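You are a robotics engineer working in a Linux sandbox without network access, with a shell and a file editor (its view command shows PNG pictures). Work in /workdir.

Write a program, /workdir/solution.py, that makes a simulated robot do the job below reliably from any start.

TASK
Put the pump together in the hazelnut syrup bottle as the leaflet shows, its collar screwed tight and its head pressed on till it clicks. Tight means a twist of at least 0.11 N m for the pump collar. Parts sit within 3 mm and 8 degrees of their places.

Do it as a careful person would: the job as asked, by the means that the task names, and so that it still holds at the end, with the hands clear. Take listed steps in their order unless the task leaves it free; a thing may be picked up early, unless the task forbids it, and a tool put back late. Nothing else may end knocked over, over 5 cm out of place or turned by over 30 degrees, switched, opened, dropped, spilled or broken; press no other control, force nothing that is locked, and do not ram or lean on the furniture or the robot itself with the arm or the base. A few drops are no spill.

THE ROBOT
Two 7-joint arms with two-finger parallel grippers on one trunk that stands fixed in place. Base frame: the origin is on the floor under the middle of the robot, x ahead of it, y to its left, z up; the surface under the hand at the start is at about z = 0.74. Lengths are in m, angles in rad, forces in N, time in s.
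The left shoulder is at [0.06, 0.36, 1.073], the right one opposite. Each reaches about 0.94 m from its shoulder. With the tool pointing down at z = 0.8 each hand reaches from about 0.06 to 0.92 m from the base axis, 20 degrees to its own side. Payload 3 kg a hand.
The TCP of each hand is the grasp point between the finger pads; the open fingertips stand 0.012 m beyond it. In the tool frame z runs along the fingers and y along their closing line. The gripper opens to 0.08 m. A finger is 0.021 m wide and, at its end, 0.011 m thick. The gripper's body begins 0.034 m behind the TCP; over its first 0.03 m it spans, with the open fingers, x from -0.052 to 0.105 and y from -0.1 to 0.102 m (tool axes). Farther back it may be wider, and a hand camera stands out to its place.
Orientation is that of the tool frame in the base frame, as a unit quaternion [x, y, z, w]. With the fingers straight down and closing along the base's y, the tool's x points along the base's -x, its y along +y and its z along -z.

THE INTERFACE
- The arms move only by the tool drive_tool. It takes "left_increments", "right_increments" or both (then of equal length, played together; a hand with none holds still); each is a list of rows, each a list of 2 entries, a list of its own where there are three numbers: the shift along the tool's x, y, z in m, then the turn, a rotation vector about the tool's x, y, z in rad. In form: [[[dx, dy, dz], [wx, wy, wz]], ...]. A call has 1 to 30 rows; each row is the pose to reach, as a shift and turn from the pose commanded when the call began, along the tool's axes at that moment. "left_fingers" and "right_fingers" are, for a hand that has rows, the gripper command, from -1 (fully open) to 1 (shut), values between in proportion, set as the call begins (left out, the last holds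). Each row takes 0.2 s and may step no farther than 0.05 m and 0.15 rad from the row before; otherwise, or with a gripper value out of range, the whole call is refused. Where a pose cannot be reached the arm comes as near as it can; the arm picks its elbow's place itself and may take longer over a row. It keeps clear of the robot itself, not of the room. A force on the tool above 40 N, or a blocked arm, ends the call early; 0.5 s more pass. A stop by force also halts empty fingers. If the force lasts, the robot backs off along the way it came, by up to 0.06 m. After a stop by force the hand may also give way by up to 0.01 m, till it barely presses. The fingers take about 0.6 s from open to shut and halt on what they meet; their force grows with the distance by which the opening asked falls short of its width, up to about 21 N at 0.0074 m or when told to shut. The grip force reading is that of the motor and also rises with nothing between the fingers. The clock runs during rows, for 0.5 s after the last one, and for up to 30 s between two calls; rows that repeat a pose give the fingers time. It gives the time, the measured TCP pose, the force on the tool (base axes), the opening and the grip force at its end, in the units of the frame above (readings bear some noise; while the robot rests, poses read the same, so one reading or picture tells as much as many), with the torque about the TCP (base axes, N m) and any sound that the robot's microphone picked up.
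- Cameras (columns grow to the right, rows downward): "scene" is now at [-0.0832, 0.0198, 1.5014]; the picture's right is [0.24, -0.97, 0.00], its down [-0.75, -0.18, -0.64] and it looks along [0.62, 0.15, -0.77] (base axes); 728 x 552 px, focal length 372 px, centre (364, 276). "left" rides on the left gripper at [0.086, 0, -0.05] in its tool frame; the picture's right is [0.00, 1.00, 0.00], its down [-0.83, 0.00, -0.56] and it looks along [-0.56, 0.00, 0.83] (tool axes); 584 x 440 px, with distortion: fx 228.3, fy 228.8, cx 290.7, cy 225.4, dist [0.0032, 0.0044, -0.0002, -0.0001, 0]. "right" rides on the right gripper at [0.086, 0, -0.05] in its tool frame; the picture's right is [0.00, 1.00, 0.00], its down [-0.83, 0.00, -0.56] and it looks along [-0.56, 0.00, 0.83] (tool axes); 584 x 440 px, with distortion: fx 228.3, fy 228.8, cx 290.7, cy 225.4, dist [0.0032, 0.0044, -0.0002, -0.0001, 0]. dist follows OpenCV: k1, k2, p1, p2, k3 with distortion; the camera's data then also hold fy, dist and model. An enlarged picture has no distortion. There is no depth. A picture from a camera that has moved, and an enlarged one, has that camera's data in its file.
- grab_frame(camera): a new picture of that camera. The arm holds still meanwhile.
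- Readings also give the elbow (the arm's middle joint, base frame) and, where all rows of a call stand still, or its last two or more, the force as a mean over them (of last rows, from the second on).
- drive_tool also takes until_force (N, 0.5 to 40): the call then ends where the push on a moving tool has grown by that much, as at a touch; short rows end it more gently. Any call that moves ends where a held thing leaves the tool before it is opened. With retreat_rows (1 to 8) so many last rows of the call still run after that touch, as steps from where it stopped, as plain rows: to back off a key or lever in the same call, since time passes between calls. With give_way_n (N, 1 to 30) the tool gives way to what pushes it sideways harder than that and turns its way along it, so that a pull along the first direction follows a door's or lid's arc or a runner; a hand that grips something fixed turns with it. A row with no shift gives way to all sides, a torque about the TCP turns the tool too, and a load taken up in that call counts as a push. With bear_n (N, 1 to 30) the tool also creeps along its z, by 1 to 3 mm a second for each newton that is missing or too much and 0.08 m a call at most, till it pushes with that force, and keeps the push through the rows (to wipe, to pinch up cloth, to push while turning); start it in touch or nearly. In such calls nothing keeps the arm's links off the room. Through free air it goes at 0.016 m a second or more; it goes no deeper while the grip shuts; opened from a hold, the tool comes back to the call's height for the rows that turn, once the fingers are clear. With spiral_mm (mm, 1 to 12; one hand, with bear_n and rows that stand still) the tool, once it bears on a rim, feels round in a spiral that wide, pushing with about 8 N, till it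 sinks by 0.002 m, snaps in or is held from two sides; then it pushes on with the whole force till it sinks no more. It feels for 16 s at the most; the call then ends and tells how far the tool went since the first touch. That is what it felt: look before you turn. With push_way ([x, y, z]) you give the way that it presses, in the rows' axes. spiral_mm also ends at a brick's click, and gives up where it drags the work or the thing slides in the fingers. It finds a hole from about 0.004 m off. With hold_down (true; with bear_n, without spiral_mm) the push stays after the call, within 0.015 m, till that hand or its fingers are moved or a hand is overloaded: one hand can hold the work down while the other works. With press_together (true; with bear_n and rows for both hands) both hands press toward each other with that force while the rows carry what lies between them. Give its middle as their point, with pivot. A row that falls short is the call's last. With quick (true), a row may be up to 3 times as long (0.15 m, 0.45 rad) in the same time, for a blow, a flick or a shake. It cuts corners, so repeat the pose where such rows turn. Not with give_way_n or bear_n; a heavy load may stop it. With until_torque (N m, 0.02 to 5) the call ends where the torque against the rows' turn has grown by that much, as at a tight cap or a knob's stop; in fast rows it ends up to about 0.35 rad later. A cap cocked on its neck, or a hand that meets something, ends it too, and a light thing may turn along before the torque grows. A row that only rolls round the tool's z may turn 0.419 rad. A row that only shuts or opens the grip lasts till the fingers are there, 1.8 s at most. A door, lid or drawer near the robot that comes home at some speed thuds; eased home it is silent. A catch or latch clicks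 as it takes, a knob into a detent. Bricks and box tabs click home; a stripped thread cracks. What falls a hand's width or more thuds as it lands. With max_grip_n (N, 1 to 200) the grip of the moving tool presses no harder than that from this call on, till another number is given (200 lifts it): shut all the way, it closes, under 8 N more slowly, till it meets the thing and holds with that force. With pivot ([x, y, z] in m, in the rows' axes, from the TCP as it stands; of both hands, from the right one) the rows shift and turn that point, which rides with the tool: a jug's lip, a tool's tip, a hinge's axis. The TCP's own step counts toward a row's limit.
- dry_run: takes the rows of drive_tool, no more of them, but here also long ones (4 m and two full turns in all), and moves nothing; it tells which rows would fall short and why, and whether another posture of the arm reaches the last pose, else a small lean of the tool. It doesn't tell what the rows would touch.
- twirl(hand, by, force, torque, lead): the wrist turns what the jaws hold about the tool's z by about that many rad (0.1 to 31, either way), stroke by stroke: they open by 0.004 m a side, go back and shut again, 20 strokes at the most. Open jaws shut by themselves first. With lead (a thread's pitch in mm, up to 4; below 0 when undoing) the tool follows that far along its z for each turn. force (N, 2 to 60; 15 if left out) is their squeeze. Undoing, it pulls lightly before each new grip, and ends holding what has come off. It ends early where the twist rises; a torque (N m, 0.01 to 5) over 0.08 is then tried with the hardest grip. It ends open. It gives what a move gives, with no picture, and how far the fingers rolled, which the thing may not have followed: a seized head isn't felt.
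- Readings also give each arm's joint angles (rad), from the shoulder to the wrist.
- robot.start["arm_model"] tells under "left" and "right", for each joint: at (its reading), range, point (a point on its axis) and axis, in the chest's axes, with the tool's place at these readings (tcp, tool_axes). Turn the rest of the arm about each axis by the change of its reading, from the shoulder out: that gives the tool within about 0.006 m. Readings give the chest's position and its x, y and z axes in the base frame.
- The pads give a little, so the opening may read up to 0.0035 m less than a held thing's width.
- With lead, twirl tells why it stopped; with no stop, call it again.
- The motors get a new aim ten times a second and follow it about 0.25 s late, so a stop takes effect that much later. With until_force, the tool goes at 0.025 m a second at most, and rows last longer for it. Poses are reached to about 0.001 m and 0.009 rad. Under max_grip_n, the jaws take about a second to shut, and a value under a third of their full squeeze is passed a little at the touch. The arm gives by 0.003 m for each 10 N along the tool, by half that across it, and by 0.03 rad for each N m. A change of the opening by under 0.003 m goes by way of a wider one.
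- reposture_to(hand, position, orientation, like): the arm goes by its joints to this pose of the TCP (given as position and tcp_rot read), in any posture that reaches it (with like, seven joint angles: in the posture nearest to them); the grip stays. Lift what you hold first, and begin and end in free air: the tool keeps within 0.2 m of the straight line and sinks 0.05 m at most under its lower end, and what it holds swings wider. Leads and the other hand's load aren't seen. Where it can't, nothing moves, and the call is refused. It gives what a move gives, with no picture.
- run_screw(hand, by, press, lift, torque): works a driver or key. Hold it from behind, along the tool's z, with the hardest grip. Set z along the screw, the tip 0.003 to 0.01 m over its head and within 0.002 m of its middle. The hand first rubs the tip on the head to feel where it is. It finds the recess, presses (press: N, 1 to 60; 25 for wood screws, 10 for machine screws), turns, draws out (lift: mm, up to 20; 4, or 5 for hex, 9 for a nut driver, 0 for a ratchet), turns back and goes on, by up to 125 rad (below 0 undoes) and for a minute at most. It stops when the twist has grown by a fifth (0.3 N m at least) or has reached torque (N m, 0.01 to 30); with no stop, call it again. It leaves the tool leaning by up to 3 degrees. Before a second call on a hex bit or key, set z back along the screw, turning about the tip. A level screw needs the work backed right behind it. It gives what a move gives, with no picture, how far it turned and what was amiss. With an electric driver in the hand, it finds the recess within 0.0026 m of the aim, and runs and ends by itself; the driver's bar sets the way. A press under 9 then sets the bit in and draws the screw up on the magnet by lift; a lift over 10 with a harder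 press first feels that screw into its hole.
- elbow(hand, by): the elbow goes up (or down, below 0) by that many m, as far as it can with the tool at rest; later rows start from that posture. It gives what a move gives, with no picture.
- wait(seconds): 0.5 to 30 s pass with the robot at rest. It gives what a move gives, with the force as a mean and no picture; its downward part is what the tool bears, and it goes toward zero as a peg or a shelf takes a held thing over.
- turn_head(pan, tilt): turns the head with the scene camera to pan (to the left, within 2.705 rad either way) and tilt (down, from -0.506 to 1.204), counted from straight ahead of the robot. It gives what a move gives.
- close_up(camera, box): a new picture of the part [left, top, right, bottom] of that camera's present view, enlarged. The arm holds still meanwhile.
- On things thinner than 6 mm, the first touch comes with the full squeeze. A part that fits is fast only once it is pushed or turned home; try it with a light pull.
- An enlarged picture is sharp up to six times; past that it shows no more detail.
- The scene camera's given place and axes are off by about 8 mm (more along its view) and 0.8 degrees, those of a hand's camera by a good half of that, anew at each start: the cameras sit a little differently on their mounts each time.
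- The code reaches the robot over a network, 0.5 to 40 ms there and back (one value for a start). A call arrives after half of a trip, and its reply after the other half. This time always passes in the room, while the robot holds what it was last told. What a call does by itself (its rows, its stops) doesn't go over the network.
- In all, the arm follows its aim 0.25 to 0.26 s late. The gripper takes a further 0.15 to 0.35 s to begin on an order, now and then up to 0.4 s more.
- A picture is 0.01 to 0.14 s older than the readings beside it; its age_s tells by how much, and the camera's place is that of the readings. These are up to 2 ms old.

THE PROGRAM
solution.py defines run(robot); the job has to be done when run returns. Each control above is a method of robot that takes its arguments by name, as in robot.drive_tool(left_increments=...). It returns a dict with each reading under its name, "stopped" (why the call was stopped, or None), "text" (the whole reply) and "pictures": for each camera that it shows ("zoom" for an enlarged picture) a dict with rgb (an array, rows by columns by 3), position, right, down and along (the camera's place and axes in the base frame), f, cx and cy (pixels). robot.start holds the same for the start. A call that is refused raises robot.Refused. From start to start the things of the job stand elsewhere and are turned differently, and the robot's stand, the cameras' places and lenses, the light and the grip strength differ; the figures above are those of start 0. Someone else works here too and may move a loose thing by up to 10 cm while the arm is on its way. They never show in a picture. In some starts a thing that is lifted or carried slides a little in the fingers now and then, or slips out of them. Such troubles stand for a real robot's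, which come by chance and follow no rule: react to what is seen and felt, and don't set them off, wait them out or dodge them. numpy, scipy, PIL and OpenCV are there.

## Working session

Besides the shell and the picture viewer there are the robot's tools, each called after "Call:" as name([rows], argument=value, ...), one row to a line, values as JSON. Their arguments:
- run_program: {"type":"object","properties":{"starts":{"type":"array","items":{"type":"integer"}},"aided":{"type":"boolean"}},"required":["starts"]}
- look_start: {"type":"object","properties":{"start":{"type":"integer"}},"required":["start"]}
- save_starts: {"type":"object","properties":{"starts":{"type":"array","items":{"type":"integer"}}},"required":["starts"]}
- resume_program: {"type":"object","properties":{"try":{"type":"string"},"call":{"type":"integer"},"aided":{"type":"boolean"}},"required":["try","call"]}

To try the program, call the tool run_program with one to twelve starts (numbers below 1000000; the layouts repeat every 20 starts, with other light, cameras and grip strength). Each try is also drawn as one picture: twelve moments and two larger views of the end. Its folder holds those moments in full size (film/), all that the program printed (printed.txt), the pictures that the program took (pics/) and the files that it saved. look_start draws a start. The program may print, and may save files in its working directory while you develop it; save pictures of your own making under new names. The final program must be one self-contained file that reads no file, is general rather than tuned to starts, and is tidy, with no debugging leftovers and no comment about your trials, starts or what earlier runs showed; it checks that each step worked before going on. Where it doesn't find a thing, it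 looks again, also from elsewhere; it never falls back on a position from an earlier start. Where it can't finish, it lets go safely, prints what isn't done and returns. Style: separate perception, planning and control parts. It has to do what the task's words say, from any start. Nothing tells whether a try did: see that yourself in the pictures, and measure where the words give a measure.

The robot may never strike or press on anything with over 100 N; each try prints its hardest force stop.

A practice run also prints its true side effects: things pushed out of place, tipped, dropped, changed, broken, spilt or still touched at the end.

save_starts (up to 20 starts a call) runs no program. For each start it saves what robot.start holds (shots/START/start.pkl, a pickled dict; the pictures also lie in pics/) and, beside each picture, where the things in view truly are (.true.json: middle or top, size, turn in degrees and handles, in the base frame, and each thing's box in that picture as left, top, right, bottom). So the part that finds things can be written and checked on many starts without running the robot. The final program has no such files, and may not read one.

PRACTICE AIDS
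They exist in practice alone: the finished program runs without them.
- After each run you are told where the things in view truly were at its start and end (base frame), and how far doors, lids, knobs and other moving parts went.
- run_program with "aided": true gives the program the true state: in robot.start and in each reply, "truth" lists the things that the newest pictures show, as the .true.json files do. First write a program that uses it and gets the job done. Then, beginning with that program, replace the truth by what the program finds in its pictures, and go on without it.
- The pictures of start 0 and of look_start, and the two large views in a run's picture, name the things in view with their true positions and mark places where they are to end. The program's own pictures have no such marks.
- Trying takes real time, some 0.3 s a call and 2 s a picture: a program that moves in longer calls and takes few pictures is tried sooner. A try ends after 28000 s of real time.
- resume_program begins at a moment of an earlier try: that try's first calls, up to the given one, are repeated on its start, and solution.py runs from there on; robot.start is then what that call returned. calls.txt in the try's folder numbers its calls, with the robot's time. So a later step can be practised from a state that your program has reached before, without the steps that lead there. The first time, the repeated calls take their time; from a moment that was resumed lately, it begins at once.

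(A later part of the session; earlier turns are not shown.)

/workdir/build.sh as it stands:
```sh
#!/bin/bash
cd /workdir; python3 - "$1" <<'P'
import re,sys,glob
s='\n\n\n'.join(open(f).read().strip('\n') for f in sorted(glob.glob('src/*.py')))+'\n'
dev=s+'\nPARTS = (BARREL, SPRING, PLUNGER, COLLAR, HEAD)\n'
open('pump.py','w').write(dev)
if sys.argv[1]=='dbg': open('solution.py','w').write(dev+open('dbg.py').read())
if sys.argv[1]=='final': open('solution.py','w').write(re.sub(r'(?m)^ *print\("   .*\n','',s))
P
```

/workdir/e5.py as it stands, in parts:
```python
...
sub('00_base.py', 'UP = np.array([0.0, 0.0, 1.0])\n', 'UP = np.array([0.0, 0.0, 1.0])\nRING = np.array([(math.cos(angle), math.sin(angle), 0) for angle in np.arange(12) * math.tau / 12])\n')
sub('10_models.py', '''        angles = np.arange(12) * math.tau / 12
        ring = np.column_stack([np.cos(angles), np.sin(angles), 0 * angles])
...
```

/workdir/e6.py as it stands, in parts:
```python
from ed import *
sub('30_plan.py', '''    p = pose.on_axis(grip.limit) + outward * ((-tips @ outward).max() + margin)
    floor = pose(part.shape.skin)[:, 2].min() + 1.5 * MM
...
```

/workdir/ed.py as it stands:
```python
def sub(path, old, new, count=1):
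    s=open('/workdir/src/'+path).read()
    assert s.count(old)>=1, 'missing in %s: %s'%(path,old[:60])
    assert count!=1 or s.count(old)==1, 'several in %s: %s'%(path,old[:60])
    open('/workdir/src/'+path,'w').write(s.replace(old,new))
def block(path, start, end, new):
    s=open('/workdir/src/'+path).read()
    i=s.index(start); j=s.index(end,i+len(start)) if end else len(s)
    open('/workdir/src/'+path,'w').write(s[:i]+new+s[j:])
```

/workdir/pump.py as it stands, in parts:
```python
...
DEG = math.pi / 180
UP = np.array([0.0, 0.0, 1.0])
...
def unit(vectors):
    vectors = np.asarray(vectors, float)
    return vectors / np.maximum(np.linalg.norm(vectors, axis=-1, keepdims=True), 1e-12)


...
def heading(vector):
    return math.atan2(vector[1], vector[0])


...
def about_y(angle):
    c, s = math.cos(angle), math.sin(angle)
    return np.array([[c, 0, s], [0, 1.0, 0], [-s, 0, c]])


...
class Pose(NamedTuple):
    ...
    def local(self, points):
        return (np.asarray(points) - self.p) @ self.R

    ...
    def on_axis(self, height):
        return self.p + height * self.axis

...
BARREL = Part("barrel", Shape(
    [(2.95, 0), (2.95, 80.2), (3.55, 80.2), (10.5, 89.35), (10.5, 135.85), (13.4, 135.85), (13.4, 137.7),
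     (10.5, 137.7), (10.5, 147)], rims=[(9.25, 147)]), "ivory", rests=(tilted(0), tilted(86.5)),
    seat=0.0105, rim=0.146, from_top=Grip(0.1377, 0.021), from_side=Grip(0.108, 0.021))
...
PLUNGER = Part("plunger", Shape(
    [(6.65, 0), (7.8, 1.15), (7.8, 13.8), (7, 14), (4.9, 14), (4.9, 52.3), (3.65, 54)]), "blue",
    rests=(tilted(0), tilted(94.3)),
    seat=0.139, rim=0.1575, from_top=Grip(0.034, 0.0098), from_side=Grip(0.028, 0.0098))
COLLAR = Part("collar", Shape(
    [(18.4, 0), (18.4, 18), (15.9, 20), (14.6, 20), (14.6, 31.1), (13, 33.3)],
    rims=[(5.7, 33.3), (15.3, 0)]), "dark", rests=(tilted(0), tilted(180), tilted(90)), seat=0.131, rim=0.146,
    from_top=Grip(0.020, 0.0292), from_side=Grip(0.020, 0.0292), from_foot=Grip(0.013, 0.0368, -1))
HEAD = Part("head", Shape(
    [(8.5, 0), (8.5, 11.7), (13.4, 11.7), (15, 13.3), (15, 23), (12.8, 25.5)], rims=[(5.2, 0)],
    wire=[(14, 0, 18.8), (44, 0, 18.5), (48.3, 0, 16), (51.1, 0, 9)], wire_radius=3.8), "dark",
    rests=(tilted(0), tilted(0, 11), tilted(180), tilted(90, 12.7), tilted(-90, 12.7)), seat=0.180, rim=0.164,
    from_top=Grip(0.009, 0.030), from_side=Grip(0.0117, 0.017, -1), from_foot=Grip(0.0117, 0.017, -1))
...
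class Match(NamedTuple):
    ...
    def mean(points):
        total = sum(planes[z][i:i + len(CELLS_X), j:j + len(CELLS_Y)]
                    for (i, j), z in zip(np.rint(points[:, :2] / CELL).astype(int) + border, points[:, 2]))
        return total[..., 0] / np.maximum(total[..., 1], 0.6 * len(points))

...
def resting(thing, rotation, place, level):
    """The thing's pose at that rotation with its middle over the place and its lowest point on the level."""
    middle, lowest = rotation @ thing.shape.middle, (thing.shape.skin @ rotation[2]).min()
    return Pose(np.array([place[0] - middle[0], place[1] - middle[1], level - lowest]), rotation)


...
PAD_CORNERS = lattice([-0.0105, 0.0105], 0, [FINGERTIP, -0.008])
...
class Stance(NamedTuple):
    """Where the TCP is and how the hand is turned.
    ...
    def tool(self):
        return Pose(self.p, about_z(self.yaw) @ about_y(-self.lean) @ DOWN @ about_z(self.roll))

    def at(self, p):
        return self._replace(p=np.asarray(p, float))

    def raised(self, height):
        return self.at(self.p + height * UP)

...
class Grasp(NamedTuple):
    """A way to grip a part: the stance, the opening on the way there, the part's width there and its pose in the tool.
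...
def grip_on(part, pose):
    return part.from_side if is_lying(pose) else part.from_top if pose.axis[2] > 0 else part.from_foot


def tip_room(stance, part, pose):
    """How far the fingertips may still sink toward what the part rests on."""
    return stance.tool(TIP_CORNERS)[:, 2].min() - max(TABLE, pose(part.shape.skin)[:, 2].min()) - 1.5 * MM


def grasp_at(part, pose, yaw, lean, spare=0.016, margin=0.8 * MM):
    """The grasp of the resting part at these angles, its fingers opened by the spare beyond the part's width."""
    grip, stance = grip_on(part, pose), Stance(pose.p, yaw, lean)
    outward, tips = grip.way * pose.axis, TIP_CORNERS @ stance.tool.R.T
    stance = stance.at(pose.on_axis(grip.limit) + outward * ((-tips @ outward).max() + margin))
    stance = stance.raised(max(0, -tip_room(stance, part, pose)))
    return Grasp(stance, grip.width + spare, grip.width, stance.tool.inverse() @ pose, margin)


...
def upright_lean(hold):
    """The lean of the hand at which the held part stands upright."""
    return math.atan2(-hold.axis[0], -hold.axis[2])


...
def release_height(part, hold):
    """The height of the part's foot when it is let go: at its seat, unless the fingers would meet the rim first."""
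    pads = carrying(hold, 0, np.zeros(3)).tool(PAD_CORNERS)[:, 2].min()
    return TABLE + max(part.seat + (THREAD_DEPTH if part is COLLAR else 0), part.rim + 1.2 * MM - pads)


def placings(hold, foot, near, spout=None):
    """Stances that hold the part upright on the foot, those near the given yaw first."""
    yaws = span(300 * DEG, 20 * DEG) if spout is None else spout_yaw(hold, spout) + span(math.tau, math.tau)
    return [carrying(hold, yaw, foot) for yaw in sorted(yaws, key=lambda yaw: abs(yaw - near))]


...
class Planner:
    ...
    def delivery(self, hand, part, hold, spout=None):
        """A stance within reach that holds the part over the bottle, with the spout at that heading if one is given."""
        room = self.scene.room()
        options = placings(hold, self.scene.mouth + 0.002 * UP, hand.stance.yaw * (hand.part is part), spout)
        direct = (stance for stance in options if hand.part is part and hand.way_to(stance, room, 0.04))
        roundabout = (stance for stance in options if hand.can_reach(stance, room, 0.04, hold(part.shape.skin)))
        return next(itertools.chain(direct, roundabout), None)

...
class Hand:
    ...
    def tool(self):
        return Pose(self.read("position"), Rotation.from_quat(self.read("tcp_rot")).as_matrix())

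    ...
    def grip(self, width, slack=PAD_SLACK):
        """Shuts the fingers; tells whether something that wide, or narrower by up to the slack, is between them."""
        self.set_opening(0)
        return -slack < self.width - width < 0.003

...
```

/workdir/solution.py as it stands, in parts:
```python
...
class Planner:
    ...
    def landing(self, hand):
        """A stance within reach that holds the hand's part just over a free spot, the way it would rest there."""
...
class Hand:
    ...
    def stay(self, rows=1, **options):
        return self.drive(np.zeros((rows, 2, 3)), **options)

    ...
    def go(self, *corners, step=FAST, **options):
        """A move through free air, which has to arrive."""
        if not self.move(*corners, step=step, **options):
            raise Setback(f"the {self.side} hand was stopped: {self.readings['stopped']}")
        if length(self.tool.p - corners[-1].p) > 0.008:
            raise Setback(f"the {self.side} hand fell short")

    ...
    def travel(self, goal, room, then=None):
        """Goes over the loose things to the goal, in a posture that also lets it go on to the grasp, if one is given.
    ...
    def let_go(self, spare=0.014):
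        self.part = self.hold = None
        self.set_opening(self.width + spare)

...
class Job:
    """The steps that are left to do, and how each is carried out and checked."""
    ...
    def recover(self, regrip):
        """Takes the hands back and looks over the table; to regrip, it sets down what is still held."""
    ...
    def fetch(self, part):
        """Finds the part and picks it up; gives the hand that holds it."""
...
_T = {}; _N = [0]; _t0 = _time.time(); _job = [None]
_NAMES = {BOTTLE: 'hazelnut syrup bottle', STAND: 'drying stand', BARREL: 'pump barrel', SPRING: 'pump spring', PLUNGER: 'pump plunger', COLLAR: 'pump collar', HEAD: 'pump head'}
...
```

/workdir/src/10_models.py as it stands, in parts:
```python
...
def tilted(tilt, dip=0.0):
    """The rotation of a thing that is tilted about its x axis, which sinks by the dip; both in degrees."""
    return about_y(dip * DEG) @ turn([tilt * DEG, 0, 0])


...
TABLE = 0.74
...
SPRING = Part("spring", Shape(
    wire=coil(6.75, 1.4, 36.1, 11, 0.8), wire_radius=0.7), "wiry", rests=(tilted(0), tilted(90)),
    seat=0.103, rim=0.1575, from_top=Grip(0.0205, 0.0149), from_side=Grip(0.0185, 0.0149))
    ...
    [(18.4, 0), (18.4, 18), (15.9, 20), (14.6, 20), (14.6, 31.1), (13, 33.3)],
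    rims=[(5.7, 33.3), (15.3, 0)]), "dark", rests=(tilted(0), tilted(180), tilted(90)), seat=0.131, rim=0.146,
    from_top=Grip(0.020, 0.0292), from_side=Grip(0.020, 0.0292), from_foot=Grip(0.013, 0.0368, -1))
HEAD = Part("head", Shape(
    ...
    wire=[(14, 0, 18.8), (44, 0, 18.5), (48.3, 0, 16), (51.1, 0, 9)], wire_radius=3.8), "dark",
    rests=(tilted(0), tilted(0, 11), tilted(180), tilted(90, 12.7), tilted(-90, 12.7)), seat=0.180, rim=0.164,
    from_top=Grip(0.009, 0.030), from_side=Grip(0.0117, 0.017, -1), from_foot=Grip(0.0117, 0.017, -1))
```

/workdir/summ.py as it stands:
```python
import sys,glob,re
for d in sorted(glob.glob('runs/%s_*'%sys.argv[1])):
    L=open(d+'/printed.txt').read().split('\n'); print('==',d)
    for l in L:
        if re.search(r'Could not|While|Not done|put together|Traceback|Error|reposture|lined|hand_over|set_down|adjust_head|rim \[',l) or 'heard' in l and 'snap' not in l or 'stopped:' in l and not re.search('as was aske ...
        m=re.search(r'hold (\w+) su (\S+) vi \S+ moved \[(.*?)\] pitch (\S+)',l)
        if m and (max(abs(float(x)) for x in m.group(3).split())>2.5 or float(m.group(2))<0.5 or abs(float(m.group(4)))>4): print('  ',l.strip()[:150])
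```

```bash
cd /workdir; python3 summ.py 050 | grep -v rim; awk '/Done: find the label/{f=1} f' runs/050_start24/printed.txt | grep -E "head|->|heard|stopped|make_room|shift" | cut -c1-175 | head -90
```

```text
== runs/050_start24
   Could not put on the collar yet: the collar is not where it was
   [190] reposture [-0.002, -0.728, -0.442, 2.47, -0.298, 1.36, -0.276] [0.234, -0.686, 0.309, 2.628, 0.208, 1.182, 0.398]
   [330 t=440 real=770] set_down ['right']
   [331] hold head su 0.12 vi 0.83 moved [-0.41 -0.35  0.04] pitch -1.9 w 65.4 err [ 1.  18.6 -0.4] tilt 1.5/0 true [0.622, 0.05, 0.823] dyaw 2.1
   [332] ['heard: thud']
   [332] stopped: stopped in row 20 (right hand): the held thing left the tool; the commanded pose is now th
   <travel failed> right [ 0.42 -0.01  0.79] [-24.26   0.01   0.  ] joints [ 0.43  0.35  0.32  2.38 -0.27  0.45  1.41] the right hand was stopped: stoppe
   Could not press on the head yet: the right hand was stopped: stopped in row 20 (right hand): the held thing left the tool; the commanded pose is now t
   Could not press on the head yet: the head is not where it was
   [407] reposture [0.394, -0.661, 0.166, 2.63, 0.112, 1.169, 0.482] [-0.323, -0.668, -0.19, 2.48, -0.129, 1.318, -0.443]
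   Could not press on the head yet: there is no room for that grasp of the head
   Could not press on the head yet: there is no room for that grasp of the head
   Could not press on the head yet: the head is not where it was
   [532] reposture [0.408, -0.658, 0.154, 2.628, 0.098, 1.169, 0.489] [-0.991, -0.707, 0.33, 2.477, 0.22, 1.346, -0.782]
   Could not press on the head yet: the fingers did not close on the head
   Could not press on the head yet: the head is not where it was
   Not done: press on the head, line up the spout
== runs/050_start240
   [66] ['heard: thud, thud']
   [66] stopped: stopped in row 13 (left hand): the held thing left the tool; the commanded pose is now the
   <travel failed> left [ 0.44 -0.03  1.07] [0.   0.67 0.  ] joints [ 0.26 -0.14  0.29  2.23  0.04  1.04  0.53] the left hand was stopped: stopped in row
   Could not put in the barrel yet: the left hand was stopped: stopped in row 13 (left hand): the held thing left the tool; the commanded pose is now the
   [113] hold barrel su 0.65 vi 0.60 moved [-0.72 -0.67 -3.03] pitch 1.8 w 19.7 err [0.2 0.1 0.2] tilt 1.6/1 true [0.442, -0.024, 0.99]
   [352 t=462 real=800] set_down ['left']
   [353] hold head su 0.15 vi 0.84 moved [-0.98  0.44  0.22] pitch -1.4 w 65.1 err [  2.4 -17.8  -0.6] tilt 1.9/0 true [0.711, 0.248, 0.822] dyaw 4.3
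   [356] stopped: stopped in row 17 (left hand): the held thing left the tool; the commanded pose is now the
   Could not press on the head yet: the head had to be moved to a free spot first
   [393 t=528 real=906] hand_over ['right']
   lined [-0.21  0.2   0.  ] 3.178572949929379 2.2880025305327054
   The pump is put together.
== runs/050_start36
   Could not put on the collar yet: the collar is not where it was
   Could not press on the head yet: the right hand was stopped: stopped in row 3 (right hand): the force on the tool changed by as much as was asked; the
   [392 t=514 real=898] set_down ['right']
   [393] hold head su 0.94 vi 0.56 moved [-4.8  -0.01 -1.72] pitch 7.9 w 28.5 err [-4.7 -5.1  1.3] tilt 8.0/7 true [0.671, 0.012, 0.821] dyaw -22.8
   [394] ['heard: thud']
   [394] stopped: stopped in row 18 (right hand): the held thing left the tool; the commanded pose is now th
   <travel failed> right [0.41 0.03 0.79] [86.19  7.97  0.  ] joints [ 0.03  0.14  0.78  2.37 -0.02  0.56 -0.68] the right hand was stopped: stopped in r
   Could not press on the head yet: the right hand was stopped: stopped in row 18 (right hand): the held thing left the tool; the commanded pose is now t
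   [429 t=572 real=982] set_down ['left']
   [430] hold head su 0.23 vi 0.87 moved [ 1.71 -0.01 -0.51] pitch -1.4 w 31.3 err [-9.6  3.3 -3.7] tilt 88.5/91 true [0.472, -0.082, 0.824] dyaw 144.0
   Could not press on the head yet: the head had to be moved to a free spot first
   lined [-0.68  0.67  0.  ] 2.8196930654823893 2.8870002435833824
   The pump is put together.
  [314 t=414 real=734] grasp ['head', 'right', '']
     -> right p [617.31  53.11 755.66] yaw -54 lean 0 open 77 margin -1000
    [319] track head su 0.87 vi 1.00 moved [ 0.63 -0.13 -0.24] err [ 0.   0.3 -0.8] tilt 0.5/0 true [0.621, 0.049, 0.753] dyaw -0.3
    [322] track head su 0.85 vi 1.00 moved [ 0.29 -1.06  0.21] err [ 1.6 -0.2 -0.7] tilt 0.8/0 true [0.621, 0.049, 0.753] dyaw -1.9
    [331] hold head su 0.12 vi 0.83 moved [-0.41 -0.35  0.04] pitch -1.9 w 65.4 err [ 1.  18.6 -0.4] tilt 1.5/0 true [0.622, 0.05, 0.823] dyaw 2.1
      [332] ['heard: thud']
      [332] stopped: stopped in row 20 (right hand): the held thing left the tool; the commanded pose is now th
  <travel failed> right [ 0.42 -0.01  0.79] [-24.26   0.01   0.  ] joints [ 0.43  0.35  0.32  2.38 -0.27  0.45  1.41] the right hand was stopped: stopped in row 20 (right hand
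Could not press on the head yet: the right hand was stopped: stopped in row 20 (right hand): the held thing left the tool; the commanded pose is now the measured one
    [347] identify head near [475. -50.] credit 0.45 err [-4.3 -3.2 -4.6] tilt 10.7/64 true [0.497, -0.049, 0.755] dyaw -1.8
    [349] identify head near [475. -35.] credit 0.36 err [ 3.2 -0.8 -2.1] tilt 179.7/64 true [0.497, -0.049, 0.755] dyaw -8.5
    [351] identify head near [790. 410.] credit 0.03 err [285.1 458.   -2.2] tilt 0.7/64 true [0.497, -0.049, 0.755] dyaw -136.9
    [353] identify head near [ 270. -190.] credit 0.11 err [-230.5 -167.2   -4.7] tilt 89.0/64 true [0.497, -0.049, 0.755] dyaw -66.6
    [355] identify head near [ 250. -325.] credit 0.03 err [-224.3 -279.4   -2.2] tilt 179.8/64 true [0.497, -0.049, 0.755] dyaw -66.5
  [355 t=462 real=872] inspect ['head', 'right', '']
    [363] identify head near [475.19 -45.93] credit 0.46 err [-5.1 -1.1 -2.4] tilt 0.2/64 true [0.497, -0.049, 0.755] dyaw -7.9
  [363 t=504 real=898] grasp ['head', 'right', '']
     -> right p [477.87 -45.46 768.87] yaw 124 lean -20 open 46 margin 5
    [369] track head su 0.35 vi 1.00 moved [ 2.94  2.68 -0.02] err [-4.1  3.2 -2.4] tilt 0.7/64 true [0.497, -0.049, 0.755] dyaw -17.7
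    [372] track head su 0.28 vi 1.00 moved [-0.04 -0.23  0.04] err [-4.4  2.2 -2.3] tilt 0.4/64 true [0.497, -0.049, 0.755] dyaw -16.1
Could not press on the head yet: the head is not where it was
    [383] track head su 0.28 vi 1.00 moved [-3.61  4.16  0.  ] err [-4.1 -1.1 -2.4] tilt 0.8/64 true [0.497, -0.049, 0.755] dyaw -18.0
    [384] track head su 0.42 vi 1.00 moved [-3.61 -1.44 -0.05] err [-2.6 -4.3 -2.5] tilt 0.7/64 true [0.497, -0.049, 0.755] dyaw -9.6
    [386] identify head near [470. -45.] credit 0.42 err [-4.1 -4.8 -2.2] tilt 0.4/64 true [0.497, -0.049, 0.755] dyaw -6.8
    [388] identify head near [480. -35.] credit 0.43 err [-4.2 -4.6 -2.5] tilt 0.4/64 true [0.497, -0.049, 0.755] dyaw -6.5
    [390] identify head near [ 255. -195.] credit 0.11 err [-230.  -158.8   -4.5] tilt 89.8/64 true [0.497, -0.049, 0.755] dyaw -66.9
    [392] identify head near [ 220. -370.] credit 0.00 
    [394] identify head near [250. 230.] credit 0.08 err [-226.4  322.6   -4.6] tilt 90.1/64 true [0.497, -0.049, 0.755] dyaw 102.0
    [396] identify head near [790. 405.] credit 0.05 err [273.3 479.6  -4.4] tilt 10.5/64 true [0.497, -0.049, 0.755] dyaw 126.5
  [396 t=541 real=1026] inspect ['head', 'right', '']
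    [404] identify head near [475.14 -45.57] credit 0.45 err [-5.3  2.9 -4.6] tilt 10.9/64 true [0.497, -0.049, 0.755] dyaw -11.4
  [404 t=587 real=1052] grasp ['head', 'right', '']
     -> left p [477.53 -44.15 768.68] yaw -239 lean 0 open 46 margin 5
    [414] track head su 0.38 vi 1.00 moved [ 6.14 -1.55 -0.05] err [-5.6  3.8 -4.6] tilt 10.8/64 true [0.497, -0.049, 0.755] dyaw -18.1
    [417] track head su 0.47 vi 1.00 moved [-0.78 -1.3  -0.14] err [-5.1  1.7 -4.7] tilt 10.8/64 true [0.497, -0.049, 0.755] dyaw -9.7
Could not press on the head yet: there is no room for that grasp of the head
    [429] track head su 0.37 vi 1.00 moved [-2.78  1.28 -0.01] err [-3.  -5.2 -4.8] tilt 10.9/64 true [0.497, -0.049, 0.755] dyaw -13.2
    [430] track head su 0.33 vi 1.00 moved [-4.42  1.17 -0.02] err [-3.  -2.4 -4.9] tilt 11.2/64 true [0.497, -0.049, 0.755] dyaw -4.5
    [432] identify head near [470. -45.] credit 0.45 err [-3.9 -3.2 -4.5] tilt 10.4/64 true [0.497, -0.049, 0.755] dyaw -2.3
    [434] identify head near [475. -35.] credit 0.44 err [-4.7 -4.5 -2.5] tilt 0.5/64 true [0.497, -0.049, 0.755] dyaw -5.9
    [436] identify head near [795. 410.] credit 0.02 err [294.2 480.8  -2.5] tilt 0.8/64 true [0.497, -0.049, 0.755] dyaw 153.4
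    [438] identify head near [ 270. -315.] credit 0.12 err [-222.3 -268.6   -4.7] tilt 11.2/64 true [0.497, -0.049, 0.755] dyaw -70.8
    [440] identify head near [235.   5.] credit 0.05 err [-294.9   70.2   -2.4] tilt 0.3/64 true [0.497, -0.049, 0.755] dyaw -138.0
  [440 t=639 real=1183] inspect ['head', 'right', '']
    [448] identify head near [475.59 -45.74] credit 0.47 err [-4.1  0.7 -4.6] tilt 10.6/64 true [0.497, -0.049, 0.755] dyaw -1.0
  [448 t=675 real=1211] grasp ['head', 'right', '']
     -> right p [479.2  -47.   770.75] yaw 131 lean -40 open 46 margin 5
    [454] track head su 0.47 vi 1.00 moved [0.64 1.65 0.01] err [-1.2  5.2 -4.5] tilt 10.5/64 true [0.497, -0.049, 0.755] dyaw -9.0
Could not press on the head yet: there is no room for that grasp of the head
    [466] track head su 0.33 vi 1.00 moved [-2.02  3.47  0.02] err [-6.3 -2.8 -4.5] tilt 10.4/64 true [0.497, -0.049, 0.755] dyaw -14.9
    [467] track head su 0.50 vi 1.00 moved [-1.85 -1.12 -0.05] err [-4.1 -3.2 -4.4] tilt 10.1/64 true [0.497, -0.049, 0.755] dyaw -2.7
    [469] identify head near [475. -50.] credit 0.44 err [-4.3 -2.9 -4.8] tilt 11.3/64 true [0.497, -0.049, 0.755] dyaw -1.6
    [471] identify head near [475. -35.] credit 0.33 err [ 3.2 -0.8 -2.2] tilt 179.6/64 true [0.497, -0.049, 0.755] dyaw -8.5
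    [473] identify head near [870. 410.] credit 0.02 err [366.2 501.6  -2.3] tilt 179.8/64 true [0.497, -0.049, 0.755] dyaw 125.2
    [475] identify head near [250. 230.] credit 0.09 err [-229.9  301.9   -4.6] tilt 91.0/64 true [0.497, -0.049, 0.755] dyaw 107.8
    [477] identify head near [ 255. -195.] credit 0.12 err [-229.5 -169.3   -4.7] tilt 89.9/64 true [0.497, -0.049, 0.755] dyaw -67.3
    [479] identify head near [ 220. -410.] credit 0.00 
  [479 t=703 real=1326] inspect ['head', 'right', '']
    [487] identify head near [475.25 -45.69] credit 0.46 err [-5.6 -1.2 -2.5] tilt 0.4/64 true [0.497, -0.049, 0.755] dyaw -7.7
  [487 t=749 real=1352] grasp ['head', 'right', '']
     -> left p [477.82 -46.05 767.66] yaw -56 lean 10 open 46 margin 5
    [494] track head su 0.36 vi 1.00 moved [-0.31  8.4   0.04] err [-2.2 -2.8 -2.4] tilt 0.4/64 true [0.497, -0.049, 0.755] dyaw -16.8
    [497] track head su 0.29 vi 1.00 moved [-1.12 -3.25 -0.02] err [ 0.1 -4.7 -2.4] tilt 0.4/64 true [0.497, -0.049, 0.755] dyaw -14.1
Could not press on the head yet: the head is not where it was
    [508] track head su 0.37 vi 1.00 moved [-3.7   2.81 -0.02] err [-7.9  2.2 -2.5] tilt 0.6/64 true [0.497, -0.049, 0.755] dyaw -20.0
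    [509] track head su 0.24 vi 1.00 moved [-1.56 -5.02  0.01] err [-4.3 -3.5 -2.5] tilt 0.6/64 true [0.497, -0.049, 0.755] dyaw -12.5
    [511] identify head near [470. -50.] credit 0.46 err [-4.7 -4.8 -2.3] tilt 0.1/64 true [0.497, -0.049, 0.755] dyaw -6.3
    [513] identify head near [480. -35.] credit 0.34 err [ 3.1 -0.9 -2.2] tilt 179.7/64 true [0.497, -0.049, 0.755] dyaw -8.6
    [515] identify head near [ 255. -195.] credit 0.11 err [-228.5 -123.6   -4.6] tilt 89.4/64 true [0.497, -0.049, 0.755] dyaw 103.1
    [517] identify head near [235.  15.] credit 0.03 err [-281.6   55.5   -2.3] tilt 0.1/64 true [0.497, -0.049, 0.755] dyaw -81.0
    [519] identify head near [250. 230.] credit 0.08 err [-230.8  300.2   -4.6] tilt 90.9/64 true [0.497, -0.049, 0.755] dyaw 107.1
    [521] identify head near [480. -40.] credit 0.24 err [-12.2  25.8  -2.4] tilt 178.8/64 true [0.497, -0.049, 0.755] dyaw 95.9
  [521 t=788 real=1466] inspect ['head', 'right', '']
    [529] identify head near [474.49 -45.74] credit 0.47 err [-4.3  0.1 -4.4] tilt 10.3/64 true [0.497, -0.049, 0.755] dyaw -1.0
  [529 t=830 real=1490] grasp ['head', 'right', '']
     -> left p [479.49 -47.53 770.96] yaw -229 lean -30 open 46 margin 5
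    [539] track head su 0.40 vi 1.00 moved [ 1.74  0.77 -0.  ] err [-3.1  5.1 -4.4] tilt 10.2/64 true [0.497, -0.049, 0.755] dyaw -9.4
    [542] track head su 0.47 vi 1.00 moved [2.67 3.21 0.02] err [-2.2 -0.2 -4.4] tilt 10.1/64 true [0.497, -0.049, 0.755] dyaw -7.0
Could not press on the head yet: the fingers did not close on the head
    [566] track head su 0.38 vi 1.00 moved [ 0.26  1.94 -0.02] err [-1.  -7.6 -4.4] tilt 10.1/69 true [0.498, -0.044, 0.755] dyaw -11.9
    [567] track head su 0.38 vi 1.00 moved [-4.3   4.04 -0.  ] err [-4.2 -3.2 -4.5] tilt 10.5/69 true [0.498, -0.044, 0.755] dyaw -4.3
    [569] identify head near [480. -40.] credit 0.45 err [-5.3 -5.1 -2.3] tilt 0.2/69 true [0.498, -0.044, 0.755] dyaw -6.9
    [571] identify head near [475. -30.] credit 0.35 err [ 2.2 -1.  -2.1] tilt 179.6/69 true [0.498, -0.044, 0.755] dyaw -9.4
    [573] identify head near [250. 230.] credit 0.09 err [-232.2  272.4   -4.6] tilt 90.5/69 true [0.498, -0.044, 0.755] dyaw -67.5
    [575] identify head near [ 255. -195.] credit 0.10 err [-230.7 -173.8   -4.7] tilt 88.8/69 true [0.498, -0.044, 0.755] dyaw -62.5
    [577] identify head near [480. -40.] credit 0.26 err [-19.3  27.   -4.6] tilt 90.0/69 true [0.498, -0.044, 0.755] dyaw 99.5
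    [579] identify head near [ 270. -315.] credit 0.09 err [-223.1 -274.3   -2.3] tilt 0.1/69 true [0.498, -0.044, 0.755] dyaw -67.9
  [579 t=893 real=1644] inspect ['head', 'right', '']
    [587] identify head near [475.63 -39.71] credit 0.47 err [-5.   1.1 -4.7] tilt 11.2/69 true [0.498, -0.044, 0.755] dyaw -1.0
  [587 t=942 real=1670] grasp ['head', 'right', '']
```

```bash
cd /workdir; cat > t50.py <<'P'
from pump import *
from scipy.optimize import minimize
rng=np.random.default_rng(0)
def height(sh,n,com,tipcut):
    n=n/np.linalg.norm(n)  # up direction in the part frame
    rad=math.hypot(n[0],n[1])
    low=min((z*n[2]-r*rad) for r,z in sh.profile) if len(sh.profile) else 1
    if sh.wire_radius:
        w=sh.wire[:len(sh.wire)-tipcut]; low=min(low,(w@n).min()-sh.wire_radius)
    return com@n-low
for part,coms in ((HEAD,[(0.006,0,0.016),(0.007,0,0.0145),(0.006,0,0.0175)]),(COLLAR,[(0,0,0.014),(0,0,0.017)]),(PLUNGER,[(0,0,0.02)]),(BARREL,[(0,0,0.1)])):
  for com in coms:
    com=np.array(com); res={}
    for _ in range(150):
        n=unit(rng.normal(size=3)); h=height(part.shape,n,com,2); st=0.03
        for it in range(1500):
            m=unit(n+st*rng.normal(size=3)*rng.uniform()); g=height(part.shape,m,com,2)
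            if g<h: n,h=m,g
        # n = R^T UP with R=about_y(dip)@Rx(tilt): n=(-sin dip, cos dip sin tilt, cos dip cos tilt)
        dip=-math.asin(n[0])/DEG; tilt=math.atan2(n[1],n[2])/DEG
        key=(round(abs(tilt)/2)*2,round(dip)) if part is HEAD else round(math.acos(n[2])/DEG)
        res.setdefault(key,[]).append((abs(tilt),dip,math.acos(n[2])/DEG))
    print(part.name,com,{k:(len(v),np.round(np.mean(v,0),1).tolist()) for k,v in res.items()})
P
OMP_NUM_THREADS=1 python3 t50.py; grep -rhoE "(identify|track) head.* tilt [0-9.]+/[0-9]+ true \[[0-9.-]+, [0-9.-]+, 0.7[4-7][0-9]*\]" runs/*/printed.txt | sed -E 's/.*\/([0-9]+) true.*, (0.7[0-9]*)\]/\1 \2/' | sort | uniq -c | sort -k2n
```

```text
head [0.006 0.    0.016] {(0, 11): (7, [0.0, 11.1, 11.1]), (90, 13): (46, [90.0, 13.0, 90.0]), (0, 0): (11, [0.0, 0.0, 0.0]), (180, 0): (44, [180.0, 0.0, 180.0]), (64, 11): (42, [63.5, 10.5, 64.0])}
head [0.007  0.     0.0145] {(180, 0): (44, [180.0, 0.0, 180.0]), (64, 11): (49, [63.5, 10.5, 64.0]), (0, 11): (21, [0.1, 11.1, 11.1]), (0, 0): (6, [0.0, 0.0, 0.0]), (90, 13): (29, [90.0, 13.0, 90.0]), (132, 14): (1, [132.9, 13.8, 131.4])}
head [0.006  0.     0.0175] {(64, 11): (44, [63.5, 10.5, 64.0]), (90, 13): (39, [90.0, 13.0, 90.0]), (180, 0): (55, [180.0, 0.0, 180.0]), (0, 0): (6, [0.0, 0.0, 0.0]), (0, 11): (6, [0.1, 11.1, 11.1])}
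collar [0.    0.    0.014] {106: (48, [123.6, 0.3, 106.2]), 90: (53, [90.0, -13.9, 90.0]), 0: (30, [0.0, -0.0, 0.0]), 180: (19, [180.0, 0.0, 180.0])}
collar [0.    0.    0.017] {106: (56, [129.1, 0.1, 106.2]), 0: (17, [0.0, 0.0, 0.0]), 180: (17, [180.0, -0.0, 180.0]), 90: (60, [90.0, -13.5, 90.0])}
plunger [0.   0.   0.02] {94: (148, [101.4, 6.8, 94.3]), 0: (2, [0.0, -0.0, 0.0])}
barrel [0.  0.  0.1] {86: (146, [79.0, 4.4, 86.4]), 180: (4, [180.0, -0.0, 180.0])}
     14 0 0.765
    512 0 0.753
    109 11 0.751
     48 64 0.755
     10 69 0.755
      8 90 0.758
     17 90 0.751
    135 180 0.753
```

```bash
cd /workdir; for p in collar plunger spring barrel; do echo $p; grep -rhoE "(identify|track) $p.* tilt [0-9.]+/[0-9]+ true \[[0-9.-]+, [0-9.-]+, 0.7[4-7][0-9]*\]" runs/*/printed.txt | sed -E 's/.*\/([0-9]+) true.*, (0.7[0-9]*)\]/\1 \2/' | sort | uniq -c | sort -k2n | tr '\n' ';' | tr -s ' '; echo; done; ls runs/050_start24/*.jpg | tail -30 | tr '\n' ' '; cat drop.py; cat mkdrop.sh
```

```text
collar
 514 0 0.756; 43 105 0.758;
plunger
 32 0 0.779; 330 0 0.767; 34 38 0.765; 2 76 0.754; 3 94 0.759; 76 94 0.747;
spring
 24 0 0.77; 449 0 0.758; 4 90 0.759; 56 90 0.747;
barrel
 29 86 0.749; 157 86 0.75; 12 87 0.75; 7 91 0.751; 10 91 0.755; 34 91 0.763; 40 91 0.754;
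runs/050_start24/dbg_0427_stand.jpg runs/050_start24/dbg_0428_bottle.jpg runs/050_start24/dbg_0429_head.jpg runs/050_start24/dbg_0430_head.jpg runs/050_start24/dbg_0448_stand.jpg runs/050_start24/dbg_0453_stand.jpg runs/050_start24/dbg_0454_head.jpg runs/050_start24/dbg_0464_stand.jpg runs/050_start24/dbg_0465_bottle.jpg runs/050_start24/dbg_0466_head.jpg runs/050_start24/dbg_0467_head.jpg runs/050_start24/dbg_0487_stand.jpg runs/050_start24/dbg_0493_stand.jpg runs/050_start24/dbg_0494_head.jpg runs/050_start24/dbg_0497_head.jpg runs/050_start24/dbg_0506_stand.jpg runs/050_start24/dbg_0507_bottle.jpg runs/050_start24/dbg_0508_head.jpg runs/050_start24/dbg_0509_head.jpg runs/050_start24/dbg_0529_stand.jpg runs/050_start24/dbg_0538_stand.jpg runs/050_start24/dbg_0539_head.jpg runs/050_start24/dbg_0542_head.jpg runs/050_start24/dbg_0564_stand.jpg runs/050_start24/dbg_0565_bottle.jpg runs/050_start24/dbg_0566_head.jpg runs/050_start24/dbg_0567_head.jpg runs/050_start24/dbg_0587_stand.jpg runs/050_start24/dbg_0592_stand.jpg runs/050_start24/dbg_0593_head.jpg 
# ---- practice only: let chosen parts fall once while they are carried ----
_DROP = None
_travel = Hand.travel
def _dropping(self, goal, room, then=None):
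    global _DROP
    if _DROP is None:
        rng = np.random.default_rng(int(self.lens['rgb'].sum()) % 100000)
        _DROP = {n: rng.uniform(0.15, 0.8) for n in rng.choice(_CHOICE, _COUNT, replace=False)}
        print('will drop', _DROP)
    if self.part and self.part.name in _DROP:
        share = _DROP.pop(self.part.name)
        way = self.way_to(goal, room, self.width)
        if way:
            a, b = way[0][:2]
            rows = a.towards(b, 0.02, 0.1); k = int(share * len(rows))
            self.go(a, rows[max(k - 4, 0)])
            self.move(rows[k], step=0.02, opening=self.width + 0.02)
            self.set_opening(self.width + 0.02); self.set_opening(0)
            raise Setback('PRACTICE DROP ' + self.part.name)
    return _travel(self, goal, room, then)
Hand.travel = _dropping
#!/bin/bash
cd /workdir; ./build.sh dbg; cat drop.py >> solution.py; echo "_CHOICE = $1; _COUNT = $2" >> solution.py
```

```bash
cd /workdir; for pat in "collar.*/105 true" "plunger.*/38 true" "plunger.*/76 true" "head.*/64 true" "head.*/90 true"; do echo "## $pat"; for f in $(grep -lE "$pat" runs/*/printed.txt); do echo $f $(grep -cE "$pat" $f) $(grep -E "^Not done|put together" $f); done; done
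```

```text
## collar.*/105 true
runs/046_start150/printed.txt 43 The pump is put together.
## plunger.*/38 true
runs/030_start71/printed.txt 34 Not done: put in the plunger, put on the collar, screw the collar tight, find the label, press on the head, line up the spout
## plunger.*/76 true
runs/030_start79/printed.txt 2 Not done: put in the plunger, put on the collar, screw the collar tight, find the label, press on the head, line up the spout
## head.*/64 true
runs/050_start24/printed.txt 48 Not done: press on the head, line up the spout
## head.*/90 true
runs/023_start59/printed.txt 9 Not done: press on the head, line up the spout
runs/028_start69/printed.txt 1 The pump is put together.
runs/034_start101/printed.txt 1 The pump is put together.
runs/045_start149/printed.txt 1 The pump is put together.
runs/046_start142/printed.txt 8 The pump is put together.
runs/050_start36/printed.txt 8 The pump is put together.
```

```bash
cd /workdir; grep -E "collar" runs/046_start150/printed.txt | cut -c1-165 | grep -vE "credit 0.[012]|yaw .* collar" | head -40; echo; grep -E "plunger" runs/030_start71/printed.txt | cut -c1-165 | grep -vE "credit 0.[012]" | head -8; ls runs/030_start71/*plunger.jpg | head -20 | tr '\n' ' '
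```

```text
will drop {np.str_('collar'): 0.5362141188129953, np.str_('head'): 0.18363435860900398}
    [38] identify collar near [ 445. -140.] credit 0.87 err [-0.5 -0.1  0.6] tilt 0.3/0 true [0.45, -0.139, 0.756]
  [166 t=186 real=308] grasp ['collar', 'right', '']
    [171] track collar su 0.83 vi 1.00 moved [ 0.08  0.06 -0.04] err [-0.4  0.   0.5] tilt 0.3/0 true [0.45, -0.139, 0.756]
    [174] track collar su 0.85 vi 1.00 moved [0.83 0.16 0.07] err [0.4 0.1 0.6] tilt 0.2/0 true [0.45, -0.139, 0.756]
Could not put on the collar yet: PRACTICE DROP collar
    [209] identify collar near [385.   0.] credit 0.33 err [-1.2  0.8  0.4] tilt 90.5/105 true [0.384, -0.001, 0.758]
    [211] identify collar near [375.   0.] credit 0.30 err [-1.3  0.7  0.4] tilt 90.7/105 true [0.384, -0.001, 0.758]
    [213] identify collar near [370. -10.] credit 0.34 err [-2.4  0.3  0.4] tilt 90.3/105 true [0.384, -0.001, 0.758]
    [219] identify collar near [375.   5.] credit 0.30 err [-5.8  3.4  0.4] tilt 90.1/105 true [0.384, -0.001, 0.758]
  [219 t=231 real=400] grasp ['collar', 'right', '']
    [225] track collar su 0.44 vi 1.00 moved [ 3.28 -0.28  0.16] err [-0.7  0.8  0.3] tilt 91.0/105 true [0.384, -0.001, 0.758]
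    [228] track collar su 0.39 vi 1.00 moved [ 1.12 -0.86  0.1 ] err [-1.7  0.4  0.3] tilt 91.6/105 true [0.384, -0.001, 0.758]
    [241] hold collar su 0.39 vi 0.57 moved [-4.11  0.57 -6.85] pitch 7.6 w 32.5 err [-4.1  1.   7.3] tilt 82.6/101 true [0.384, 0.007, 0.829]
Could not put on the collar yet: the collar had to be moved to a free spot first
    [261] track collar su 0.33 vi 1.00 moved [4.66 3.81 0.05] err [-0.8 -0.   0.4] tilt 90.1/105 true [0.467, -0.111, 0.758]
    [262] track collar su 0.43 vi 1.00 moved [4.35 4.38 0.09] err [-0.4  0.3  0.4] tilt 90.2/105 true [0.467, -0.111, 0.758]
    [264] identify collar near [ 470. -120.] credit 0.30 err [-5.   2.5  0.4] tilt 89.8/105 true [0.467, -0.111, 0.758]
    [280] identify collar near [ 460. -110.] credit 0.31 err [-5.9  7.1  0.3] tilt 89.6/105 true [0.467, -0.111, 0.758]
    [286] identify collar near [ 220. -150.] credit 0.30 err [-251.6  -28.7    0.4] tilt 89.5/105 true [0.467, -0.111, 0.758]
    [296] identify collar near [ 475. -110.] credit 0.32 err [1.6 1.1 0.3] tilt 90.6/105 true [0.467, -0.111, 0.758]
    [310] identify collar near [ 475. -115.] credit 0.36 err [-0.2  1.   0.3] tilt 90.3/105 true [0.467, -0.111, 0.758]
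    [312] identify collar near [ 220. -115.] credit 0.30 err [-213.5  149.7    0.4] tilt 89.8/105 true [0.467, -0.111, 0.758]
    [314] identify collar near [ 475. -120.] credit 0.35 err [-0.2  1.   0.4] tilt 90.5/105 true [0.467, -0.111, 0.758]
  [318 t=347 real=628] grasp ['collar', 'right', '']
    [324] track collar su 0.34 vi 1.00 moved [-0.88 -0.65  0.15] err [-0.2  0.4  0.4] tilt 90.8/105 true [0.467, -0.111, 0.758]
    [327] track collar su 0.37 vi 1.00 moved [0.56 1.22 0.2 ] err [ 1.1 -0.2  0.5] tilt 91.1/105 true [0.467, -0.111, 0.758]
Could not put on the collar yet: the fingers did not close on the collar
    [351] track collar su 0.36 vi 1.00 moved [-4.39  0.57  0.1 ] err [-2.   0.6  0.4] tilt 91.5/105 true [0.465, -0.11, 0.758]
    [352] track collar su 0.41 vi 1.00 moved [-1.76 -0.06  0.19] err [-1.1  0.3  0.5] tilt 91.7/105 true [0.465, -0.11, 0.758]
    [354] identify collar near [ 455. -105.] credit 0.40 err [-1.1  0.8  0.4] tilt 90.1/105 true [0.465, -0.11, 0.758]
    [356] identify collar near [ 470. -120.] credit 0.36 err [-1.3 -0.5  0.4] tilt 90.9/105 true [0.465, -0.11, 0.758]
  [364 t=398 real=714] grasp ['collar', 'right', '']
    [370] track collar su 0.33 vi 1.00 moved [-2.18 -3.7   0.1 ] err [-3.6  0.9  0.5] tilt 90.3/105 true [0.465, -0.11, 0.758]
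    [373] track collar su 0.42 vi 1.00 moved [-0.45  1.   -0.13] err [-2.5  0.9  0.2] tilt 90.8/105 true [0.465, -0.11, 0.758]
    [389] hold collar su 0.58 vi 0.77 moved [0.11 0.22 0.82] pitch -0.3 w 27.4 err [-0.4 -0.3  2.3] tilt 0.7/14 true [0.301, -0.067, 0.976]
  [425 t=482 real=836] confirm_seat ['collar']
    [430] track collar su 0.91 vi 0.90 moved [ 0.32  0.6  -0.86] err [-0.6  0.2  0.8] tilt 0.5/0 true [0.304, -0.064, 0.896]
Done: put on the collar
    [433] track collar su 0.90 vi 0.90 moved [ 0.27  0.51 -0.71] err [-0.4  0.1  0.9] tilt 0.4/0 true [0.304, -0.064, 0.896]

will drop {np.str_('head'): 0.6899756207256628, np.str_('spring'): 0.5804126150713075, np.str_('plunger'): 0.5414597440760724}
    [38] identify plunger near [550. -95.] credit 0.88 err [-0.   0.3 -0. ] tilt 0.1/0 true [0.56, -0.102, 0.767]
    [136] track plunger su 0.91 vi 1.00 moved [ 0.25 -0.47 -0.02] err [ 0.2 -0.2 -0. ] tilt 0.1/0 true [0.56, -0.102, 0.767]
  [214 t=275 real=693] grasp ['plunger', 'right', '']
    [221] track plunger su 1.00 vi 1.00 moved [ 0.06 -0.19  0.13] err [0.  0.1 0.1] tilt 0.0/0 true [0.56, -0.102, 0.767]
    [224] track plunger su 0.99 vi 1.00 moved [0.63 0.05 0.29] err [0.7 0.2 0.4] tilt 0.2/0 true [0.56, -0.102, 0.767]
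Could not put in the plunger yet: PRACTICE DROP plunger
    [266] identify plunger near [ 660. -100.] credit 0.42 err [ 11.7   0.7 -18.2] tilt 94.2/38 true [0.671, -0.091, 0.765]
runs/030_start71/dbg_0136_plunger.jpg runs/030_start71/dbg_0221_plunger.jpg runs/030_start71/dbg_0224_plunger.jpg 
```

```bash
cd /workdir; for f in runs/04[3-9]_*/printed.txt runs/050*/printed.txt; do grep -E "^   press" $f | tail -1 | cut -c1-90; done | awk '{printf "%.1f/%.1f/%s ", $2*1000, $3*1000, $NF}'; echo; grep -E "^   press|hold head" runs/046_start142/printed.txt runs/050_start36/printed.txt | cut -c1-180
```

```text
2.0/1.2/7.8] 0.5/0.7/] 2.0/0.8/8.9] 0.5/-0.2/10.8] 0.5/0.2/9.6] 0.5/-0.0/10.9] 2.0/1.5/] 0.5/0.5/8.8] 2.0/1.2/8.4] 3.5/3.8/8.2] 2.0/1.5/9.1] 2.0/1.6/7.3] 2.0/0.9/8.7] 2.0/1.1/8.2] 0.5/0.5/10.2] 0.5/1.0/10.4] 0.5/0.7/10.1] 2.0/1.7/7.3] 2.0/1.1/8.2] 0.5/0.1/7.8] 
runs/046_start142/printed.txt:    [456] hold head su 0.45 vi 0.41 moved [-2.32  0.16  1.12] pitch -4.2 w 15.7 err [-2.9  1.6  3. ] tilt 4.5/1 true [0.59, -0.2, 0.976] dyaw 9.5
runs/046_start142/printed.txt:   press 0.005 0.007670953627161858 [ 0.  -0.8  8.2]
runs/046_start142/printed.txt:   press 0.0035 0.0037685392664043027 [-0.1  0.4  8.2]
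runs/050_start36/printed.txt:    [393] hold head su 0.94 vi 0.56 moved [-4.8  -0.01 -1.72] pitch 7.9 w 28.5 err [-4.7 -5.1  1.3] tilt 8.0/7 true [0.671, 0.012, 0.821] dyaw -22.8
runs/050_start36/printed.txt:    [430] hold head su 0.23 vi 0.87 moved [ 1.71 -0.01 -0.51] pitch -1.4 w 31.3 err [-9.6  3.3 -3.7] tilt 88.5/91 true [0.472, -0.082, 0.824] dyaw 144.
runs/050_start36/printed.txt:    [476] hold head su 0.90 vi 1.00 moved [ 0.19  0.09 -1.12] pitch -0.2 w 16.1 err [ 0.1  0.  -0.7] tilt 0.3/1 true [0.459, -0.126, 0.976] dyaw -1.7
runs/050_start36/printed.txt:   press 0.005 0.005942886268508918 [0.1 0.5 6. ]
runs/050_start36/printed.txt:   press 0.0035 0.004550744274797958 [-1.2  0.5  9.1]
runs/050_start36/printed.txt:   press 0.002 0.0021486821516267796 [0.  1.9 7.7]
runs/050_start36/printed.txt:   press 0.0004999999999999996 0.00014636162347969606 [-0.9  1.5  7.8]
```

```bash
cd /workdir; python3 - <<'P'
from ed import *
sub('10_models.py','''rests=(tilted(0), tilted(180), tilted(90)), seat=0.131, rim=0.146,
    from_top''','''rests=(tilted(0), tilted(180), tilted(90), tilted(105.5)),
    seat=0.131, rim=0.146,
    from_top''')
sub('10_models.py','''    rests=(tilted(0), tilted(0, 11), tilted(180), tilted(90, 12.7), tilted(-90, 12.7)), seat=0.180, rim=0.164,
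''','''    rests=(tilted(0), tilted(0, 11), tilted(180), tilted(90, 12.7), tilted(-90, 12.7), tilted(63.5, 10.5),
           tilted(-63.5, 10.5)),
    seat=0.180, rim=0.164,
''')
block('30_plan.py','''    grip, stance = grip_on(part, pose), Stance(pose.p, yaw, lean)''','''    return Grasp(stance, grip.width + spare''','''    grip = grip_on(part, pose)
    limit, outward = pose.on_axis(grip.limit), grip.way * pose.axis
    stance = Stance(limit, yaw, lean)
    for _ in range(3):
        stance = stance.at(stance.p + outward * (((limit - stance.tool(PAD_CORNERS)) @ outward).max() + margin))
        stance = stance.raised(max(0, -tip_room(stance, part, pose)))
''')
sub('35_choose.py','''        room = self.scene.room()
        options = placings(''','''        if part is HEAD and release_height(part, hold) > TABLE + part.seat:
            return None
        room = self.scene.room()
        options = placings(''')
P
./build.sh dbg; python3 - <<'P'
from pump import *
np.set_printoptions(precision=1,suppress=True)
for part,rot in ((HEAD,HEAD.rests[5]),(HEAD,HEAD.rests[3]),(COLLAR,COLLAR.rests[3]),(PLUNGER,PLUNGER.rests[1]),(SPRING,SPRING.rests[1]),(BARREL,BARREL.rests[1])):
    pose=resting(part,rot,np.array([0.5,0,0]),TABLE)
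    for lean in (-20,-10,0,10,20):
        g=grasp_at(part,pose,heading(pose.axis),lean*DEG)
        print(part.name,round(pose.tilt/DEG),lean,'tcp',pose.local(g.stance.p)*1000,'z %.1f'%((g.stance.p[2]-TABLE)*1000),'upright %.0f'%(upright_lean(g.hold)/DEG),'release +%.1f'%((release_height(part,g.hold)-TABLE-part.seat)*1000))
P
```

```text
head 64 -20 tcp [-2.2 10.6 -2. ] z 16.4 upright 44 release +3.1
head 64 -10 tcp [-1.9  9.4 -2.2] z 15.1 upright 54 release +2.9
head 64 0 tcp [-1.6  7.5 -1.9] z 13.5 upright 64 release +1.8
head 64 10 tcp [-1.9  9.  -1.3] z 15.1 upright 74 release +-0.0
head 64 20 tcp [-2.   9.8 -0.2] z 16.4 upright 84 release +-0.0
head 90 -20 tcp [-0.4  1.7 -1.7] z 16.4 upright 70 release +0.9
head 90 -10 tcp [-0.1  0.5 -0.8] z 15.1 upright 80 release +-0.0
head 90 0 tcp [ 0.  -0.   0.4] z 14.6 upright 90 release +-0.0
head 90 10 tcp [-0.1  0.5 -1.5] z 15.1 upright 100 release +-0.0
head 90 20 tcp [-0.4  1.7 -3.1] z 16.4 upright 110 release +0.9
collar 106 -20 tcp [ 0.   2.5 32.2] z 16.4 upright 86 release +9.0
collar 106 -10 tcp [ 0.   1.2 32. ] z 15.1 upright 96 release +9.0
collar 106 0 tcp [ 0.   0.  33.1] z 13.7 upright 106 release +9.0
collar 106 10 tcp [ 0.   1.7 33.7] z 15.1 upright 116 release +9.0
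collar 106 20 tcp [ 0.  3. 34.] z 16.4 upright 126 release +9.0
plunger 94 -20 tcp [ 0.  10.7 42.2] z 16.4 upright 74 release +0.0
plunger 94 -10 tcp [ 0.   9.4 40.4] z 15.1 upright 84 release +0.0
plunger 94 0 tcp [ 0.   7.7 39.9] z 13.5 upright 94 release +0.0
plunger 94 10 tcp [ 0.   9.4 41. ] z 15.1 upright 104 release +0.0
plunger 94 20 tcp [ 0.  10.7 41.7] z 16.4 upright 114 release +0.0
spring 90 -20 tcp [ 0.   8.9 33.3] z 16.4 upright 70 release +36.4
spring 90 -10 tcp [ 0.   7.7 31.7] z 15.1 upright 80 release +36.4
spring 90 0 tcp [ 0.   6.1 29.8] z 13.5 upright 90 release +36.4
spring 90 10 tcp [ 0.   7.7 31. ] z 15.1 upright 100 release +36.4
spring 90 20 tcp [ 0.   8.9 31.9] z 16.4 upright 110 release +36.4
barrel 86 -20 tcp [  0.    3.8 123.2] z 16.4 upright 66 release +27.9
barrel 86 -10 tcp [  0.    2.6 121.8] z 15.1 upright 76 release +27.9
barrel 86 0 tcp [  0.    1.1 120. ] z 13.5 upright 86 release +27.9
barrel 86 10 tcp [  0.    2.7 120.1] z 15.1 upright 96 release +27.9
barrel 86 20 tcp [  0.    3.9 121.1] z 16.4 upright 106 release +27.9
```

```bash
cd /workdir; cat > topple.py <<'P'

# practice harness: before the job, topple the head and the collar till they rest askew
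_ready = Job.get_ready
def _ready2(self):
    _ready(self)
    rng = np.random.default_rng(int(self.hands[0].lens['rgb'].sum()) % 100000)
    for part, want in ((HEAD, 64), (COLLAR, 105)):
        for _ in range(5):
            try:
                hand = self.fetch(part)
                st = self.planner.landing(hand)
                lean = st.lean + rng.choice([-1, 1]) * rng.uniform(25, 40) * DEG
                hand.travel(st.raised(0.08), self.scene.room())
                hand.go(st.raised(0.055)._replace(lean=lean))
                hand.let_go(0.03); hand.stay(5)
            except self.troubles as e:
                print('TOPPLE trouble', e)
            self.recover(True)
            t = _T[_NAMES[part]]; p = self.scene.poses.get(part)
            print('TOPPLED', part.name, t['tilt'], t['centre'], 'believed', p and round(p.tilt / DEG))
            if abs(t['tilt'] - want) < 6: break
Job.get_ready = _ready2
P
./build.sh dbg; cat topple.py >> solution.py
```

```text
(no output)
```

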